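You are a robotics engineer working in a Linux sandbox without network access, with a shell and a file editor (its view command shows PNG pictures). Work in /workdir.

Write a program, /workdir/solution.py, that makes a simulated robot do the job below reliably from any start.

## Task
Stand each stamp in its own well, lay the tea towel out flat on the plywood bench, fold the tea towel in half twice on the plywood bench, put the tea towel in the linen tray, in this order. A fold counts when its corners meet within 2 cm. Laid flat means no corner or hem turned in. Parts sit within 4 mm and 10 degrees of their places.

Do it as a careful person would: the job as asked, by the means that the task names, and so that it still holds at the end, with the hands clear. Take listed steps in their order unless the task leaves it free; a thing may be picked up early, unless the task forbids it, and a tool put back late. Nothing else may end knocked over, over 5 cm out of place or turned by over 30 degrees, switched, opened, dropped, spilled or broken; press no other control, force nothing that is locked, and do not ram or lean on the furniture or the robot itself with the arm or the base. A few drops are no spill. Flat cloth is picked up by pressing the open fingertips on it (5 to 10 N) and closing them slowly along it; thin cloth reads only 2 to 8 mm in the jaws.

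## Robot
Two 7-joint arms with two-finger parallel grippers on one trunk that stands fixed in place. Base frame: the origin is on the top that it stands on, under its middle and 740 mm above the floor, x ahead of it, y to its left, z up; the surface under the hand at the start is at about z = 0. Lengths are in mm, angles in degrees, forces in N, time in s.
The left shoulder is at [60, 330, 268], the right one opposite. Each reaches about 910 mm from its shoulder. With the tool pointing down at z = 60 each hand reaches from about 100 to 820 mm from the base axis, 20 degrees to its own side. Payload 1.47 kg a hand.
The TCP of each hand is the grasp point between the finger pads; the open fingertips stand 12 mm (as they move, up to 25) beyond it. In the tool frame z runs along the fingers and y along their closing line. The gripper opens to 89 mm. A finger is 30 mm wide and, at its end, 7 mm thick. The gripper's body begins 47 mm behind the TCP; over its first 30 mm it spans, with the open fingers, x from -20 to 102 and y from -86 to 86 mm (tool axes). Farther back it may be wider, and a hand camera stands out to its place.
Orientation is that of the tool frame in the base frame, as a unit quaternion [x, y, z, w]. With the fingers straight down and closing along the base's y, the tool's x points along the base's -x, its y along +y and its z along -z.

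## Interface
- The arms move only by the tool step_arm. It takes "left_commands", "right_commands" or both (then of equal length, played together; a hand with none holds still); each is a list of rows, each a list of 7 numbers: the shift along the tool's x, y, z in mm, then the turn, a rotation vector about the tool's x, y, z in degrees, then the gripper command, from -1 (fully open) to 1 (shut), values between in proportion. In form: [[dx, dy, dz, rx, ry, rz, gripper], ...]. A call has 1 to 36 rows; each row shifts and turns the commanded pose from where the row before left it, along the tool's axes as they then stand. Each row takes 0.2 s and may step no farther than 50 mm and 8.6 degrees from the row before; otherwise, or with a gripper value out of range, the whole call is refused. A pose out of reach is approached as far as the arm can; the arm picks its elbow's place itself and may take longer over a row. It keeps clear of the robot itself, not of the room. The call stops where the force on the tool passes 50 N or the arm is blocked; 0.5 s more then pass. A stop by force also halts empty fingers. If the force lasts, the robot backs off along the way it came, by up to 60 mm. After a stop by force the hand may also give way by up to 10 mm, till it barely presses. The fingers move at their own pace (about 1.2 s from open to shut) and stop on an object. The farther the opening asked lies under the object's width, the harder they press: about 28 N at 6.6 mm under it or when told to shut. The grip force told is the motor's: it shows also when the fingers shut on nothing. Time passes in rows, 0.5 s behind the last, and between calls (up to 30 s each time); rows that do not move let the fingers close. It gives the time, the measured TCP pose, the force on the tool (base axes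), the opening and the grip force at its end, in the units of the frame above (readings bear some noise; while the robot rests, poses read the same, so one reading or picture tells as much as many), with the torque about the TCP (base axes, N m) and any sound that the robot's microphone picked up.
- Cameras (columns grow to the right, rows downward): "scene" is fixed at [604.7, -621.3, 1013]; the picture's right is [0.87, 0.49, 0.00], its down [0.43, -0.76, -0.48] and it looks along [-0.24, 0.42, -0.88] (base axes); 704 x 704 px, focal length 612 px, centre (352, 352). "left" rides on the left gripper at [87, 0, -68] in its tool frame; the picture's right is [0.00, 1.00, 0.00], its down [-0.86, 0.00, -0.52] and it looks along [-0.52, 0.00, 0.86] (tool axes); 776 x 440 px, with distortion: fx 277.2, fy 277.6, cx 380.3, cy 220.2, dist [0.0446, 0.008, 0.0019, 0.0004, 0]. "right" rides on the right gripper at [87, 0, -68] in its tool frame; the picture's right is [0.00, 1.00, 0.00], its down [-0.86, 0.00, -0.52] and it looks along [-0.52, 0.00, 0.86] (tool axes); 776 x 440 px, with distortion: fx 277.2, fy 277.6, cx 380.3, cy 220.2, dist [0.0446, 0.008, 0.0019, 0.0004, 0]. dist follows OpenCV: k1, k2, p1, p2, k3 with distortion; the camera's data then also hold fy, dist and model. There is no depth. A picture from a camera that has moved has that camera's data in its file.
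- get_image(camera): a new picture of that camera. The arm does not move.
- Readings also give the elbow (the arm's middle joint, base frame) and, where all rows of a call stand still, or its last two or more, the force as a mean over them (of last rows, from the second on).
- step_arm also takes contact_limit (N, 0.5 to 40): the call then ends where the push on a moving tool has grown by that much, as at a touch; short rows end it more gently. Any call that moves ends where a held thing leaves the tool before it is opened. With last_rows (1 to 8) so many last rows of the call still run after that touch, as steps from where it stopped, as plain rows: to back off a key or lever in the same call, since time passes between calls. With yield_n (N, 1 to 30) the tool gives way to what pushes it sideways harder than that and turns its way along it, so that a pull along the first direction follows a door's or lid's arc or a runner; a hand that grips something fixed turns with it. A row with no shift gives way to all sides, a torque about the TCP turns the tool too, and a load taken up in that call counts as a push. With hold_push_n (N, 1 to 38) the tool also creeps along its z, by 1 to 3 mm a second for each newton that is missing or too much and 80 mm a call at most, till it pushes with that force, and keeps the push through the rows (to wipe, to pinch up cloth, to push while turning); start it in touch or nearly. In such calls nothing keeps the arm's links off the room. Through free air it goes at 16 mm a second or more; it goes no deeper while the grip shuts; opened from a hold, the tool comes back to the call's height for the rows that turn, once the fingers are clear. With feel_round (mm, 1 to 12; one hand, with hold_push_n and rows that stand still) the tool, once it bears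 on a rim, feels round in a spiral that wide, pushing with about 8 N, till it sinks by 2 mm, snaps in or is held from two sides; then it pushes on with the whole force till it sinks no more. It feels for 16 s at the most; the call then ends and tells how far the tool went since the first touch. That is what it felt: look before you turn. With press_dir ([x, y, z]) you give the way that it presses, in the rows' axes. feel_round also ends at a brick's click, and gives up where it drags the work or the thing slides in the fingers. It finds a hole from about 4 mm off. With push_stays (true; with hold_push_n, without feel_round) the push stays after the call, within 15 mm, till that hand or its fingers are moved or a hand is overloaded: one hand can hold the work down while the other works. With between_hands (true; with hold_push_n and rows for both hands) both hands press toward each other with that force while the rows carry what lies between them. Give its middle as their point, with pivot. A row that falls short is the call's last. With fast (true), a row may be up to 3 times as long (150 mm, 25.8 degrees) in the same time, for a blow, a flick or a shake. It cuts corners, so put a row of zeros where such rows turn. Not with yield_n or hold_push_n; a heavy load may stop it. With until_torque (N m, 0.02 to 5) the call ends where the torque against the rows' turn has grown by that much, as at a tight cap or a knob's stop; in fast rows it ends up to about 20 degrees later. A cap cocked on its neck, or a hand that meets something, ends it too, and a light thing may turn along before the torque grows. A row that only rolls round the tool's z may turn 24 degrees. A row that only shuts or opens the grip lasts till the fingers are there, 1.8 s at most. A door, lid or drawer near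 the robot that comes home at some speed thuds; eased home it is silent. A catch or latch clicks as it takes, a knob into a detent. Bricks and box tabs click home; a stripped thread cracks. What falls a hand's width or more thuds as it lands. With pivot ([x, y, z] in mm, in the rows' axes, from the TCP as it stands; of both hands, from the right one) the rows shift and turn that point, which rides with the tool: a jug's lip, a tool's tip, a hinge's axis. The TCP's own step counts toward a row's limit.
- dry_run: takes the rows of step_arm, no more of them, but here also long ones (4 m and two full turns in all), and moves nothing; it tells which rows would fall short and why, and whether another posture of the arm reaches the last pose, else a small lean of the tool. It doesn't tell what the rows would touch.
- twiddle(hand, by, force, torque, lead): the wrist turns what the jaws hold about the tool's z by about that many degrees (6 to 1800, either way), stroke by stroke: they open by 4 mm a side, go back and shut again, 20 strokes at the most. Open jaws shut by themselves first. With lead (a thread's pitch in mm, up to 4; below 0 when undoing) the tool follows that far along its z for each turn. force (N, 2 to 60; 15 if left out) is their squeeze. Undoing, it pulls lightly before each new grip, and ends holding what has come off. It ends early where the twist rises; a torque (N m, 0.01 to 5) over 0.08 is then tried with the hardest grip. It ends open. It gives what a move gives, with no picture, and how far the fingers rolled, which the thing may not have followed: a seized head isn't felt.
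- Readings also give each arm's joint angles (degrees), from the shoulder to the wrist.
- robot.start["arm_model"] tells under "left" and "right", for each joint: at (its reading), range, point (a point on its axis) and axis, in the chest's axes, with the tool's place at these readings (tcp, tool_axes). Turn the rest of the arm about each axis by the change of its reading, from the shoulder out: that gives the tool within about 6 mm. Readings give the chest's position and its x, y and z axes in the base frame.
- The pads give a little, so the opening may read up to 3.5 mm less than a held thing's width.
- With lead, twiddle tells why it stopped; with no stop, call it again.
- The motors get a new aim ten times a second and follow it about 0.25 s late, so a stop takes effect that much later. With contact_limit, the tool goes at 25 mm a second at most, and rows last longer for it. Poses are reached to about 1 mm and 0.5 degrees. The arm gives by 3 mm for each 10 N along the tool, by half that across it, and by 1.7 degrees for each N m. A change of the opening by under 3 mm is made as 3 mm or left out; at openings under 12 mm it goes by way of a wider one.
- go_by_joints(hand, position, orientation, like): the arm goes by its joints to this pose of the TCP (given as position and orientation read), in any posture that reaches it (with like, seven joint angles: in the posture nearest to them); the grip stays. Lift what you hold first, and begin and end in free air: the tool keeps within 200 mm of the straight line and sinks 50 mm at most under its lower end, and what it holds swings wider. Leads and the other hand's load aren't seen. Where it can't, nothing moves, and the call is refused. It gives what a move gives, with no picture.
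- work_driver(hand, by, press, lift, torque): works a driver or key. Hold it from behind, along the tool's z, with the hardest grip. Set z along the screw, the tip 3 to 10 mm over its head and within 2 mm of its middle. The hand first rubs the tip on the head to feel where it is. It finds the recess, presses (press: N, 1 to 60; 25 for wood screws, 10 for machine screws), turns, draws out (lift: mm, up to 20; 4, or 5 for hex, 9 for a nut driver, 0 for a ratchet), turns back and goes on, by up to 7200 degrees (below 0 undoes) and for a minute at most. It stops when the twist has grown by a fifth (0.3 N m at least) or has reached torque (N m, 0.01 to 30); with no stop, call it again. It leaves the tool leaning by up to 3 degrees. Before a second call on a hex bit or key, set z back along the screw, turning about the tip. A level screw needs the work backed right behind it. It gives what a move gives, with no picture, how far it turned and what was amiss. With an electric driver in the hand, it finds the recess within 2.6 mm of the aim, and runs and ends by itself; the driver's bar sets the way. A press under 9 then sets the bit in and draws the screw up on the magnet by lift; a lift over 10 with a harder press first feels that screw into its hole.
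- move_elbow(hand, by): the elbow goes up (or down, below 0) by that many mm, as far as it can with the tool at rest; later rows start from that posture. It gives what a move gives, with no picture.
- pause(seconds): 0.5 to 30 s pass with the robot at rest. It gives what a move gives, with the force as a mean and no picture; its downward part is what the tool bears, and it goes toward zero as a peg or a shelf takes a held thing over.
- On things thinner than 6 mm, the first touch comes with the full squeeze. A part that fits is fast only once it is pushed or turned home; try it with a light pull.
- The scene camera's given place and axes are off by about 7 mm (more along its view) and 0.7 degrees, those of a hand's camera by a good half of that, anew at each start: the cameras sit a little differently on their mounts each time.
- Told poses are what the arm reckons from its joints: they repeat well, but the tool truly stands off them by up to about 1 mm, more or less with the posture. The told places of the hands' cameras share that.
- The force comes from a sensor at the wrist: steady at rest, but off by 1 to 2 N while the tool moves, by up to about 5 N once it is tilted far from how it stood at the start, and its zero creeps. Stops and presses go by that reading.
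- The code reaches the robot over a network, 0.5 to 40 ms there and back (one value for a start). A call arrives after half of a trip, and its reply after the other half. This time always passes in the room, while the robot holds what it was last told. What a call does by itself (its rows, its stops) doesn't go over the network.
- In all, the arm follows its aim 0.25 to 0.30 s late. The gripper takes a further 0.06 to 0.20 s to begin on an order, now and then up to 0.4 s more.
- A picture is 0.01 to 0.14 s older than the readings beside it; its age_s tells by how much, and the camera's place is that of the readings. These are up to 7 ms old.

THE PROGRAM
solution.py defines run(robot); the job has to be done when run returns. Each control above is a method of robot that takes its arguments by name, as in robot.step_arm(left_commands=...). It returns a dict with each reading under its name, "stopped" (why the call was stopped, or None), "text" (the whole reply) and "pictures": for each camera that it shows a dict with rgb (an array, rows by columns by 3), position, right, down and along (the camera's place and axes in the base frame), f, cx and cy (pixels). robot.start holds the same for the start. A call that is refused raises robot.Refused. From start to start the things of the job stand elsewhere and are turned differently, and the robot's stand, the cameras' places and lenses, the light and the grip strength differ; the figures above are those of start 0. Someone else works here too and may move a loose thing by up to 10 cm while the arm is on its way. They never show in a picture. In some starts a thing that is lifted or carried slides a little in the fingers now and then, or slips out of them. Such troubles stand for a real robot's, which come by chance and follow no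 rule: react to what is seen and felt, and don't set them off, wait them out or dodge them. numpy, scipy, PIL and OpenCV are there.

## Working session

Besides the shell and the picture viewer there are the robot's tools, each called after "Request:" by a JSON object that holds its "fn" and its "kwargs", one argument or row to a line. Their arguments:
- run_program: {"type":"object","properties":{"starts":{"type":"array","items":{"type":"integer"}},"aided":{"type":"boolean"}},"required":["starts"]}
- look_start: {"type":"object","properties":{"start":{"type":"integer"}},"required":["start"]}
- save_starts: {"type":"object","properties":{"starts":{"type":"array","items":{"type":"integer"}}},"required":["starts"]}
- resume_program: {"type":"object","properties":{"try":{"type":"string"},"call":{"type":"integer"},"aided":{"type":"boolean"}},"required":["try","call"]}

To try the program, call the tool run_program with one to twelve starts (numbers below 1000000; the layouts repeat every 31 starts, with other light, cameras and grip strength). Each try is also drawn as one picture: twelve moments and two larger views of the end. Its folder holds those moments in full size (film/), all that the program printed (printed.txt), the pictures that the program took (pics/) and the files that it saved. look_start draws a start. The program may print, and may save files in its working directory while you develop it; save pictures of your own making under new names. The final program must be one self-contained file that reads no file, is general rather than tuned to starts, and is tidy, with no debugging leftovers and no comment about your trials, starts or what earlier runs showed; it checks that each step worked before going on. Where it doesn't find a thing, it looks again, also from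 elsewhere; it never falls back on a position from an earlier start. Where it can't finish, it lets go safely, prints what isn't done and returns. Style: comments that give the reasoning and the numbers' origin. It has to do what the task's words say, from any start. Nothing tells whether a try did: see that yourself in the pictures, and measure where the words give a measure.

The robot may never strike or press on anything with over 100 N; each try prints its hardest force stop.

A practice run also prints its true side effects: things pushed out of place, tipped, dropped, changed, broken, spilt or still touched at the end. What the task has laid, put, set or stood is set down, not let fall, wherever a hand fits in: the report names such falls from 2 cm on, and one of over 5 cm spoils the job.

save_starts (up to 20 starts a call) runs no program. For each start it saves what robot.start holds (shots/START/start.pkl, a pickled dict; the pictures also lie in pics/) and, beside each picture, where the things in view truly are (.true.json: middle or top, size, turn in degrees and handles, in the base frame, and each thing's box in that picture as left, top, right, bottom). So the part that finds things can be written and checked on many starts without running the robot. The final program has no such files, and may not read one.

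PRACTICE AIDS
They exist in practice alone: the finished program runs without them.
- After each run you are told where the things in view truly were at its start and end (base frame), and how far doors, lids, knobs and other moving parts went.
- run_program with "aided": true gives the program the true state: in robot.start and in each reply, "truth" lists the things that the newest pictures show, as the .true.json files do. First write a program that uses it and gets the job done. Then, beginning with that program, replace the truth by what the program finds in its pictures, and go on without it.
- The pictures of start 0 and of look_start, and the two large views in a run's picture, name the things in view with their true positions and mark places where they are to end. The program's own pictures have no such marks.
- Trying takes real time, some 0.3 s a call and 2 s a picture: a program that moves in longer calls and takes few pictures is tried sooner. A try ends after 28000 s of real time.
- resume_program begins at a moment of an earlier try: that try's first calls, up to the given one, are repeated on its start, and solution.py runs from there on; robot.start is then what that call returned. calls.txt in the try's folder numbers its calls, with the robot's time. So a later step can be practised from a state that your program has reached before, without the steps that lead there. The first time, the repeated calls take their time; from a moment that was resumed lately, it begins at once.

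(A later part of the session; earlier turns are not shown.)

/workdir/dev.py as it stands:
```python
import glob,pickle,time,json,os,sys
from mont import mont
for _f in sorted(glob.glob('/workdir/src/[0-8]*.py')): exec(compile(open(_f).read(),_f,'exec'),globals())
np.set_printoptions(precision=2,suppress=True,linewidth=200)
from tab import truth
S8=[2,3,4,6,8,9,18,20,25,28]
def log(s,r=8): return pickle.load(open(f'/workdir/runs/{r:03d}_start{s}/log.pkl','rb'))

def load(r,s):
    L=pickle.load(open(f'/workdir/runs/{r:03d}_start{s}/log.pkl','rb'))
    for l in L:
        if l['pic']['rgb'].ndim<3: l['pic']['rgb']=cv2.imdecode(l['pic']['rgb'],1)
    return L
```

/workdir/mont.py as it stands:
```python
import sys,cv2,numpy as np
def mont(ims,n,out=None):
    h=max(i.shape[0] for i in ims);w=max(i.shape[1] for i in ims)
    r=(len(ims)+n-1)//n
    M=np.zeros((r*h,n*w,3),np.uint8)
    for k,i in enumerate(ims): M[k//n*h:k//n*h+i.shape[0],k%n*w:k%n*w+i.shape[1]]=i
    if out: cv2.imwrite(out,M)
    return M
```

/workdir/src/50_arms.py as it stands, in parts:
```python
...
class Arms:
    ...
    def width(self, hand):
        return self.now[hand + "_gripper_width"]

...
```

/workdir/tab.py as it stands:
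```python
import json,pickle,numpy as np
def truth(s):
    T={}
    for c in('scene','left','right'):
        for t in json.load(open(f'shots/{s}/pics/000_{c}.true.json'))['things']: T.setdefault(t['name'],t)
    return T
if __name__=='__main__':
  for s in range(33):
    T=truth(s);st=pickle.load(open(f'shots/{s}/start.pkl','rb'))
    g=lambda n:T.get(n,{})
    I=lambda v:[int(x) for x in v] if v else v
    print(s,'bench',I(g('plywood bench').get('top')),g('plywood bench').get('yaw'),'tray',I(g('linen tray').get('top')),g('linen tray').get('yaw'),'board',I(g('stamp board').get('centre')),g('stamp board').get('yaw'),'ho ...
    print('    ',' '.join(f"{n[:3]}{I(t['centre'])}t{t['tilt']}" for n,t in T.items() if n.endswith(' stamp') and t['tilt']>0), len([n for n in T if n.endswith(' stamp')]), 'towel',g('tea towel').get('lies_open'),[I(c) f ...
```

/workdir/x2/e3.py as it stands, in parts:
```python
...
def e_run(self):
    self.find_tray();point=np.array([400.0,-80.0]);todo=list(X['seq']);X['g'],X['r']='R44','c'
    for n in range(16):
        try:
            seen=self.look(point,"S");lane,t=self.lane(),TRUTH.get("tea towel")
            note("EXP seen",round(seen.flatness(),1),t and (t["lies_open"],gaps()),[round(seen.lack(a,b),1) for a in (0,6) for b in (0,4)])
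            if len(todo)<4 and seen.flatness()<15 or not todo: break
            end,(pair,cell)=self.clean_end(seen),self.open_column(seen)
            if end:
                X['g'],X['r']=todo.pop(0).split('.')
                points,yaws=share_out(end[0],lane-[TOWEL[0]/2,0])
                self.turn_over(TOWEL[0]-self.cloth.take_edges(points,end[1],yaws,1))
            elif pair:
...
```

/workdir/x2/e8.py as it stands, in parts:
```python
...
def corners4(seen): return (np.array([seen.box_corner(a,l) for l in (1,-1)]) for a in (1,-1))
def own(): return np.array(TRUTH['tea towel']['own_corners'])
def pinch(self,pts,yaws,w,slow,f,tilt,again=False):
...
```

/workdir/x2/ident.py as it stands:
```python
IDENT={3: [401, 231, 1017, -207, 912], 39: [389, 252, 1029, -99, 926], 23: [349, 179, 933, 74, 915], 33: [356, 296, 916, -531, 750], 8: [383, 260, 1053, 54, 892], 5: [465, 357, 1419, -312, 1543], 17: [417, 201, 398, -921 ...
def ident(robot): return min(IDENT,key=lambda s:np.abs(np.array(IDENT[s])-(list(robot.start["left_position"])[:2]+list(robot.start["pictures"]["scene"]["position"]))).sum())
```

View /workdir/v/a.jpg

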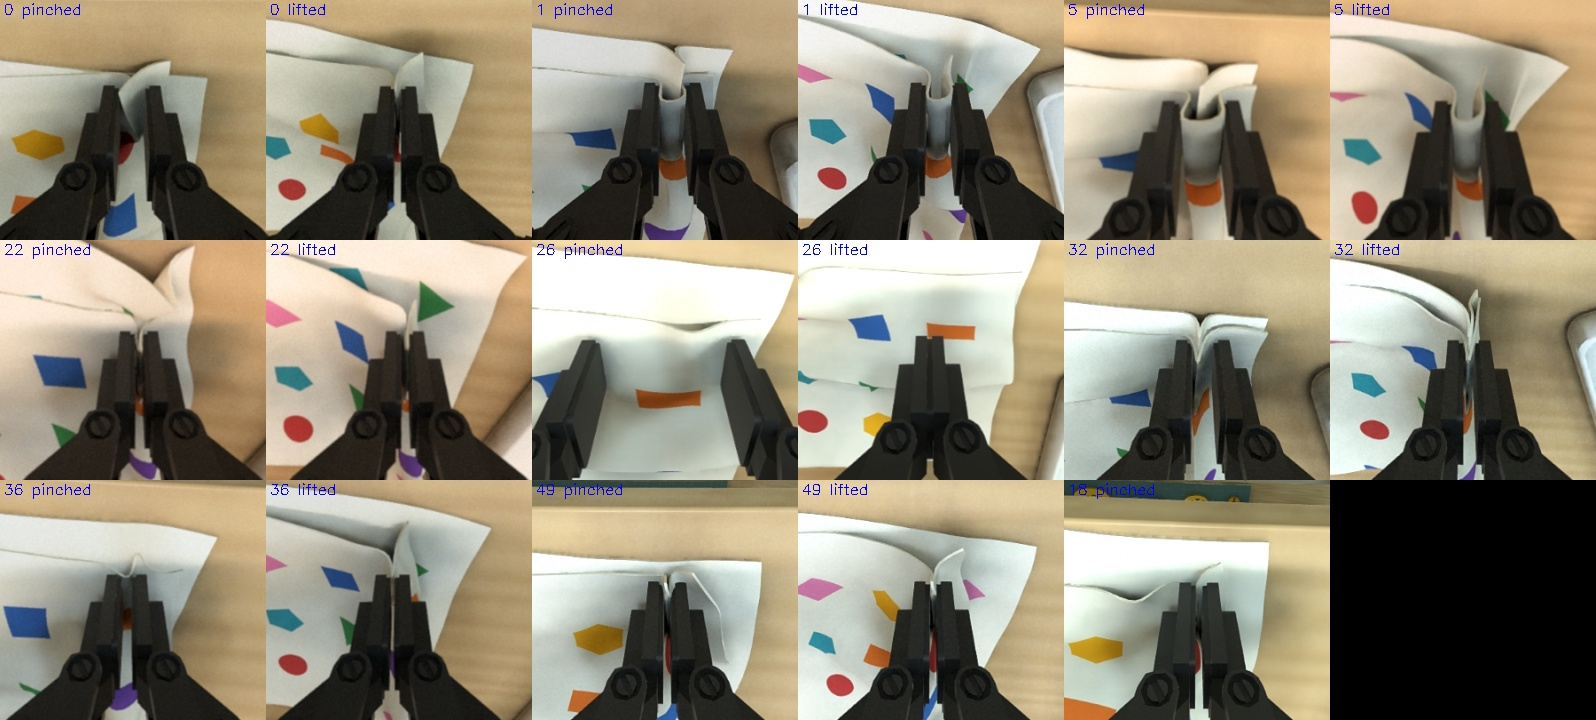

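```bash
cd /workdir && python - <<'E'
from dev import *
ims=[]
for s in (0,1,15,16,18,22,30,5):
    L=load(16,s);tags=[l.get('tag') for l in L];i=tags.index('F1') if 'F1' in tags else None
    ks=[k for k in range(i,len(L)) if tags[k]=='pinched'][:1]
    for k in ks:
        l=L[k];c0=np.array(L[k-1]['truth']['tea towel']['own_corners']);c1=np.array(l['truth']['tea towel']['own_corners']);o=np.argsort(c0[:,1])[:2];n=l['now']
        print(s,l['cam'],np.int32(c0[o]).tolist(),np.int32(c1-c0)[o].tolist(),[(n[h+'_gripper_width'],n[h+'_position'],n[h+'_force'],n[h+'_torque']) for h in('left','right')])
        im=np.ascontiguousarray(l['pic']['rgb'][...,::-1][150:420,230:530]);im=cv2.resize(im,(400,360));cv2.putText(im,str(s),(3,14),0,.5,(255,0,0));ims.append(im)
mont(ims,4,'v/a.jpg')
E
grep -n "def f2\|F2" x2/e3.py | head -5
```

```text
0 left [[262, -210, 5], [263, -209, 19]] [[8, 12, -4], [-5, 16, -15]] [(5.6, [447.0, -196.0, 26.3], [-0.8, 0.9, 8.1], [0.05, 0.03, -0.01]), (2.9, [271.9, -194.7, 26.5], [0.3, -0.2, 5.8], [0.01, -0.05, 0.0])]
1 left [[563, -136, 1], [577, -129, 9]] [[-5, 13, 0], [-22, -9, 9]] [(6.3, [534.5, -121.2, 28.6], [-1.2, 1.9, 7.6], [0.08, -0.04, -0.03]), (5.6, [382.4, -115.2, 26.5], [1.6, 0.2, 7.7], [0.05, -0.05, -0.01])]
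15 left [[243, -271, 10], [279, -269, 18]] [[6, -2, -9], [-8, 10, 2]] [(2.0, [439.5, -267.7, 28.2], [0.1, -0.8, 6.0], [-0.05, 0.07, 0.01]), (3.6, [275.7, -259.2, 29.4], [1.1, 0.5, 9.8], [0.01, 0.02, 0.0])]
16 left [[582, -240, 1], [594, -226, 32]] [[1, 20, 0], [11, -11, -25]] [(2.7, [561.4, -211.6, 29.6], [-1.0, -1.6, 7.6], [0.01, 0.11, 0.01]), (4.8, [405.8, -207.3, 28.6], [0.6, 0.1, 7.1], [0.03, -0.1, 0.01])]
18 left [[548, -235, 1], [536, -228, 5]] [[-1, 20, 0], [1, 12, -2]] [(4.4, [530.1, -216.2, 28.3], [-2.0, 1.7, 7.4], [0.06, 0.12, -0.01]), (4.8, [352.0, -205.4, 27.5], [2.7, -1.4, 9.4], [0.03, -0.09, -0.03])]
22 left [[249, -218, 16], [251, -213, 1]] [[23, 6, -4], [3, 6, 5]] [(4.1, [440.7, -223.0, 28.1], [-1.5, 2.8, 9.7], [0.08, 0.16, 0.0]), (2.4, [287.7, -205.1, 26.6], [0.8, 0.6, 7.2], [-0.15, -0.12, -0.01])]
30 left [[248, -247, 1], [278, -242, 18]] [[13, 18, 15], [18, 8, 0]] [(2.0, [443.1, -264.2, 27.0], [-1.2, 0.2, 7.1], [0.07, 0.14, -0.01]), (2.6, [270.1, -232.4, 29.2], [3.1, 0.1, 5.8], [-0.02, -0.14, 0.02])]
5 left [[233, -204, 8], [231, -192, 26]] [[0, 2, -6], [5, -3, -7]] [(5.3, [417.7, -225.7, 30.2], [0.3, 2.0, 10.7], [0.11, -0.08, 0.01]), (1.9, [258.3, -196.6, 29.9], [0.6, 0.7, 8.9], [0.1, -0.05, 0.0])]
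56:        seen=self.look(self.lane(),"F2");say("EXP F2",np.int32(seen.box[2]),gaps())
```

View /workdir/v/a.jpg

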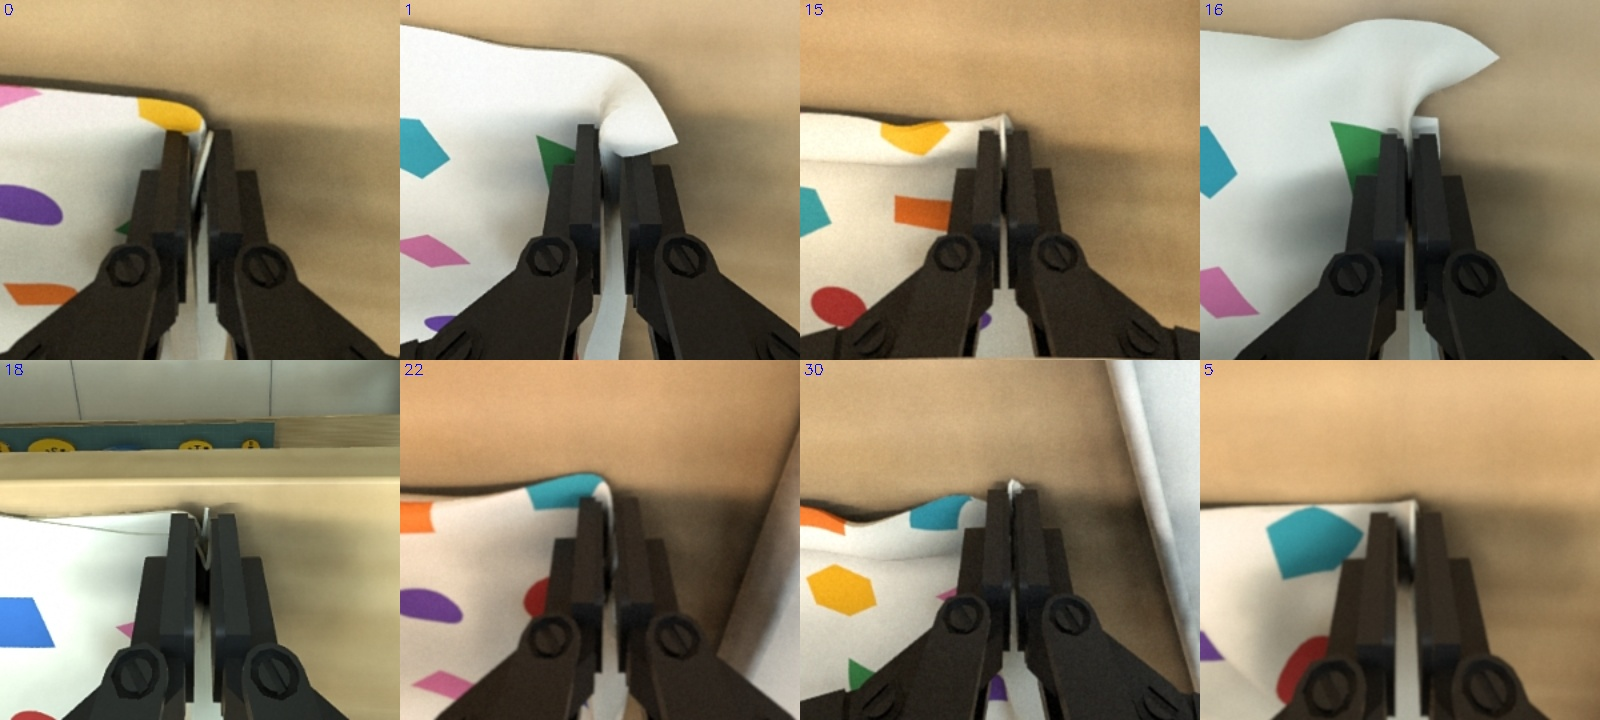

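```bash
cd /workdir && wc -l src/*.py x2/*.py && cat x2/e8.py
```

```text
     3 src/00_head.py
    36 src/05_debug.py
   101 src/10_geom.py
   166 src/20_view.py
   140 src/30_holder.py
   240 src/40_stamp.py
   181 src/50_arms.py
   389 src/60_stamps.py
   254 src/70_towel.py
   388 src/80_fold.py
    21 src/90_main.py
   120 x2/cloth.py
    10 x2/e1.py
    25 x2/e2.py
    65 x2/e3.py
    93 x2/e4.py
   105 x2/e5.py
   137 x2/e6.py
   130 x2/e7.py
   133 x2/e8.py
     3 x2/ident.py
    29 x2/r1.py
  2769 total
def e_take(self,points,outward,yaws,w,thick,tail=-4):
    self.press({h:tip_pose(h,at_height(points[h]-outward*(tail+w/2),0.0),yaws[h],w,np.degrees(thick/w)*outward,level=True) for h in points})
    self.arms.grip({hand:0.0 for hand in points},hold_push_n=7)
    note("EXP grip",X['name'],[self.arms.width(h) for h in points])
    self.check_hold(1.0)
def e_ridges(self,points,yaws,w=45,f=7):
    self.press({h:tip_pose(h,at_height(points[h],0.0),yaws[h],w,level=True) for h in points})
    self.arms.grip({hand:0.0 for hand in points},hold_push_n=f)
    note("EXP grip",X['name'],[self.arms.width(h) for h in points])
    self.check_hold(1.0)
def both(A,tag,hands):
    for h in hands: picture(A,h);tw(tag,mount=A.mount[h])
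def e_let_go(self,outward):
    w,sweep,z=X['rel'];hands=list(self.yaws)
    note("EXP laid",[self.arms.width(h) for h in hands],[np.int32(self.arms.tip(h)).tolist() for h in hands])
    both(self.arms,"laid",hands[:X.get('pics',1)])
    self.arms.step({h:[changed(self.arms.pose(h),opening=w*k/3) for k in (1,2,3,3,3)] for h in hands});paths={}
    for hand in hands:
        p=self.arms.pose(hand);aside=p+[*sweep*outward,z,0,0,0,0]
        paths[hand]=[p+[*sweep*outward*.2,z,0,0,0,0],aside,changed(aside,up=30)]
    self.arms.move(paths,10.0);both(self.arms,"open",hands[:X.get('pics',1)]);self.yaws={}
def check_hold(self,least):
    snap(self.arms,"pinched",list(self.yaws)[-1])
    if min(self.arms.width(h) for h in self.yaws)<least: raise Trouble("no hold")
Cloth.take_ridges=e_ridges;Cloth.let_go=e_let_go;Cloth.check_hold=check_hold
def setup(name,**k):
    global CORNER_INSET
    X.update(dict(rel=(26,22,0),pics=1),name=name);X.update(k);CORNER_INSET=X.get('inset',17)
def e_lane(self):
    tray_side=(self.tray[0]+turned(rectangle(*TRAY_SIZE),self.tray[1]))[:,1].max()
    return np.array([min(self.front-30,610)-215,min(max(-25,tray_side+TOWEL[1]/2+40),self.board_side-TOWEL[1]/2-14)])
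TowelJob.lane=e_lane
def corners4(seen): return (np.array([seen.box_corner(a,l) for l in (1,-1)]) for a in (1,-1))
def own(): return np.array(TRUTH['tea towel']['own_corners'])
def pinch(self,pts,yaws,w,slow,f,tilt,again=False):
    C,A=self.cloth,self.arms;grips={h:tip_pose(h,at_height(pts[h],1.8*(X['name']=='F2')),yaws[h],w,tilt[i],level=True) for i,h in enumerate(pts)}
    if again:
        A.go({h:[changed(g,up=30)] for h,g in grips.items()});A.move({h:[changed(g,up=2)] for h,g in grips.items()},6.0,contact_limit=5);C.yaws=dict(yaws)
    else: C.press(grips)
    A.step({h:[A.pose(h)]*3 for h in pts},hold_push_n=f)
    if slow: A.step({h:[changed(A.pose(h),opening=o) for o in [*np.linspace(w,12,max(2,int((w-12)/slow)+1))[1:],0,0,0]] for h in pts},hold_push_n=f)
    else: A.grip({h:0.0 for h in pts},hold_push_n=f)
    note("EXP grip",X['name'],[A.width(h) for h in pts],(w,slow,f));both(A,"pinched",[LEFT])
def unpinch(self,w,o,f=5):
    A=self.arms;A.step({h:[A.pose(h)]*3 for h in SIDE},hold_push_n=f)
    A.step({h:[changed(A.pose(h),opening=k)+[*o*(k-4)/2,0,0,0,0,0] for k in [*np.linspace(12,w,int((w-12)/5)+1),w,w]] for h in SIDE},hold_push_n=f)
    both(A,"open",[LEFT]);A.move({h:[changed(A.pose(h),up=30)] for h in SIDE},10.0);self.cloth.yaws={}
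def fold_under(self,whole,d,w,inset,xh,y,back,bias,tilt,low,lower):
    C,A=self.cloth,self.arms;tips=C.tips();span=np.linalg.norm(tips[0]-tips[1]);L=whole-d-w;top=L+12
    start,bar=tips.mean(0),C.bar;edge=np.array([self.front,y]);turn=nearest(90-bar,0);way=L+self.front-xh-13
    C.lead([(pair_at(start+(edge+[30,0]-start)*s,bar+turn*t,span),z,turned(tilt,turn*t)) for s,t,z in ((0,0,50),(.1,.2,top*.4),(.3,.55,top*.75),(.6,.9,top*.95),(1,1,top))],30.0);tilt=turned(tilt,turn)
    both(A,"raised",[LEFT])
    C.lead([(pair_at(edge-[b,0],90,span),z,tilt) for b,z in ((-30,top-75),(80,top-130),(way-110,75),(way,50))],20.0);snap(A,"drawn",LEFT)
    half=whole/2-d-w;fold=xh-whole/2
    C.lead([(pair_at([fold+k*half,y],90,span),z*half,tilt) for k,z in ((-.45,.6),(-.1,.9),(0.05,.93))],18.0);both(A,"apex",[LEFT,RIGHT])
    n,b=lower();o=heading(b-90);T=pair_at(n-o*(d+w-2-bias),b,span);S=C.tips();note("EXP aim",T.tolist())
    C.lead([(S+(T-S)*k+o*e,low+(half*.93-low)*z,tilt) for k,z,e in ((.25,.88,0),(.6,.52,0),(.85,.25,0))],18.0);snap(A,"near",LEFT)
    C.lead([(T+o*back,low+12,tilt),(T+o*back*.6,low+3,tilt),(T,low,tilt)],8.0);note("EXP laid",[A.width(h) for h in SIDE],np.int32([A.tip(h) for h in SIDE]).tolist());both(A,"laid",[LEFT,RIGHT])
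    unpinch(self,w,o)
def f1(self,seen,d,w,slow,f,back):
    far,near=corners4(seen);bar=bearing(far[0]-far[1]);o=heading(bar-90);inset=20
    c=own();low=np.argsort(c[:,0])[:2];note("EXP far",far.tolist())
    pts=far+np.outer([-1,1],heading(bar))*inset-o*(d+w/2)
    for k in range(2):
        pinch(self,dict(zip(SIDE,pts)),{LEFT:nearest(bar+180,-90),RIGHT:nearest(bar,-270)},w,slow,f,np.zeros((2,2)),k)
        if min(self.arms.width(h) for h in SIDE)>1: break
        unpinch(self,w,0*o)
    def lower():
        n=own()[low,:2];n=n[np.argsort(-n[:,1])];return n.mean(0),bearing(n[0]-n[1])
    fold_under(self,422,d,w,inset,min(self.front-35,560),self.lane()[1],back,4,np.zeros((2,2)),6,lower)
def f2(self,seen,d,tries,back):
    C,A=self.cloth,self.arms;far,near=corners4(seen);c=own();o_=np.argsort(c[:,1]);held,low=o_[:2],o_[2:]
    a=c[held,:2];bar=bearing(a.mean(0)-near[1]);along=heading(bar);o=heading(bar-90);inset=21;tilt=np.array([0*along,-along*10])
    note("EXP side",far.tolist(),near.tolist())
    for k,(w,slow,f) in enumerate(tries):
        a=own()[held,:2];m=a.mean(0);corner=m+along*min((a-m)@along)+o*min((a-m)@o)
        pts={LEFT:corner-along*inset-o*(d+w/2),RIGHT:near[1]+along*inset-o*(d+w/2)}
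        pinch(self,pts,{h:nearest(bar+180,-180) for h in SIDE},w,slow,f,tilt,k);tips=C.tips()
        C.lead([(tips,20,tilt),(tips-o*10,50,tilt)],12.0);both(A,"lifted",[LEFT]);c=own()[held];gap=np.linalg.norm(c[0]-c[1])
        say("EXP try",(w,slow,f),[A.width(h) for h in SIDE],np.int32(c-A.tip(LEFT)).tolist(),'before',np.int32(a[0]-a[1]))
        if c[:,2].min()>18 and gap<np.linalg.norm(a[0]-a[1])+14 and A.width(RIGHT)>1: break
        C.lead([(tips+o*6,16,tilt),(tips,8,tilt)],12.0);unpinch(self,w,0*o);snap(A,"undone",LEFT)
    else: raise Trouble("two layers not held")
    def lower():
        n=own()[low,:2].mean(0);return n-[0,inset+np.linalg.norm(tips[0]-tips[1])/2],90
    fold_under(self,302,d,w,inset,self.front-35,min(-30,self.board_side-135),back,4,tilt,10,lower)
def drag_in(self,seen,w,high):
    C,A=self.cloth,self.arms
    middle,yaw,size=seen.box;e=1;o=heading(yaw-90-90*e);depth=size[1-e]
    edge=middle+o*(seen.reach(middle+o*(depth/2-20),o,20)+depth/2-20);hold=nearest(bearing(o)-90,-220)
    e_take(C,{RIGHT:edge},o,{RIGHT:hold},w,5.4,-5)
    o1=heading(self.tray[1]-90);arm=100;p0=A.tip(RIGHT)[:2]-arm*o;p1=self.tray[0]+o1*(64-arm);L=np.linalg.norm(p1-p0)
    t=np.linspace(0,1,25)[:,None];m0,m1=o*L*.8,o1*L*1.3
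    P=(2*t**3-3*t**2+1)*p0+(t**3-2*t**2+t)*m0+(3*t**2-2*t**3)*p1+(t**3-t**2)*m1
    D=unit((6*t**2-6*t)*(p0-p1)+(3*t**2-4*t+1)*m0+(3*t**2-2*t)*m1);G=P+arm*D
    s=(G-self.tray[0])@o1
    z=np.interp(s,[-215,-150,-75,20,64],[14,high,high,26,14]);z[0]=14
    turn=np.unwrap(np.radians([bearing(o)]+[bearing(d) for d in D]));turn=np.degrees(turn[1:]-turn[0])
    path=[tip_pose(RIGHT,at_height(g,k),hold+d,0) for g,k,d in zip(G,z,turn)]
    i=int(np.argmax(s>-50));A.go({RIGHT:path[:i]},16.0);snap(A,"hang","scene");A.go({RIGHT:path[i:]},16.0)
    C.let_go(np.zeros(2))
def e_run(self):
    self.find_tray();point=np.array([400.0,-80.0])
    for n in range(7):
        try:
            seen=self.look(point,"S");lane,t=self.lane(),TRUTH.get("tea towel");sh=find_sheet(seen.shapes,np.ones(35,bool))
            note("EXP seen",round(seen.flatness(),1),t and (t["lies_open"],gaps()),sh and (sh.face,round(sh.yaw)),lane,self.front)
            if seen.flatness()<14 or t['lies_open']>.985: break
            setup('clean',inset=25);end,(pair,cell)=self.clean_end(seen),self.open_column(seen)
            if end:
                points,yaws=share_out(end[0],lane-[TOWEL[0]/2,0]);e_take(self.cloth,points,end[1],yaws,38,1.8)
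                self.turn_over(TOWEL[0]-20)
            elif pair:
                note("EXP dirty",cell);setup('dirty',rel=(30,0,0))
                self.cloth.take_ridges(*share_out(pair,lane-[150,0]))
                self.turn_over(TOWEL[0]/2+abs(SPOTS[cell,0])-10,280)
            else:
                note("EXP tug");setup('tug',rel=(30,0,0));self.tug(seen);point=seen.box[0];continue
            point=lane
        except Trouble as trouble:
            note("EXP trouble",str(trouble)[:80]);self.cloth.give_up_hold(self.lane()-[120,0])
    if TRUTH['tea towel']['lies_open']<.97: return
    try:
        say("EXP flat",gaps(),np.int32(own()[:,2]))
        setup('F1');f1(self,seen,*X['f1'])
        seen=self.look(self.lane(),"F1",self.lane()[0]+70,420);say("EXP F1",np.int32(seen.box[2]),gaps()[:2])
        setup('F2');f2(self,seen,*X['f2']);p=self.cloth.tips().mean(0)-[40,0]
        seen=self.look(p,"F2",p[0],380);say("EXP F2",np.int32(seen.box[2]),gaps())
        setup('T',rel=(30,0,0));drag_in(self,seen,*X['t'])
        self.cloth.park([RIGHT]);self.look_down(RIGHT,self.tray[0],-90);tw("T",top=self.tray[0]);say("EXP T",gaps())
    except Trouble as trouble:
        say("EXP trouble",str(trouble)[:80]);snap(self.arms,"trouble","scene");self.cloth.give_up_hold(self.lane())
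TowelJob.run=e_run
```

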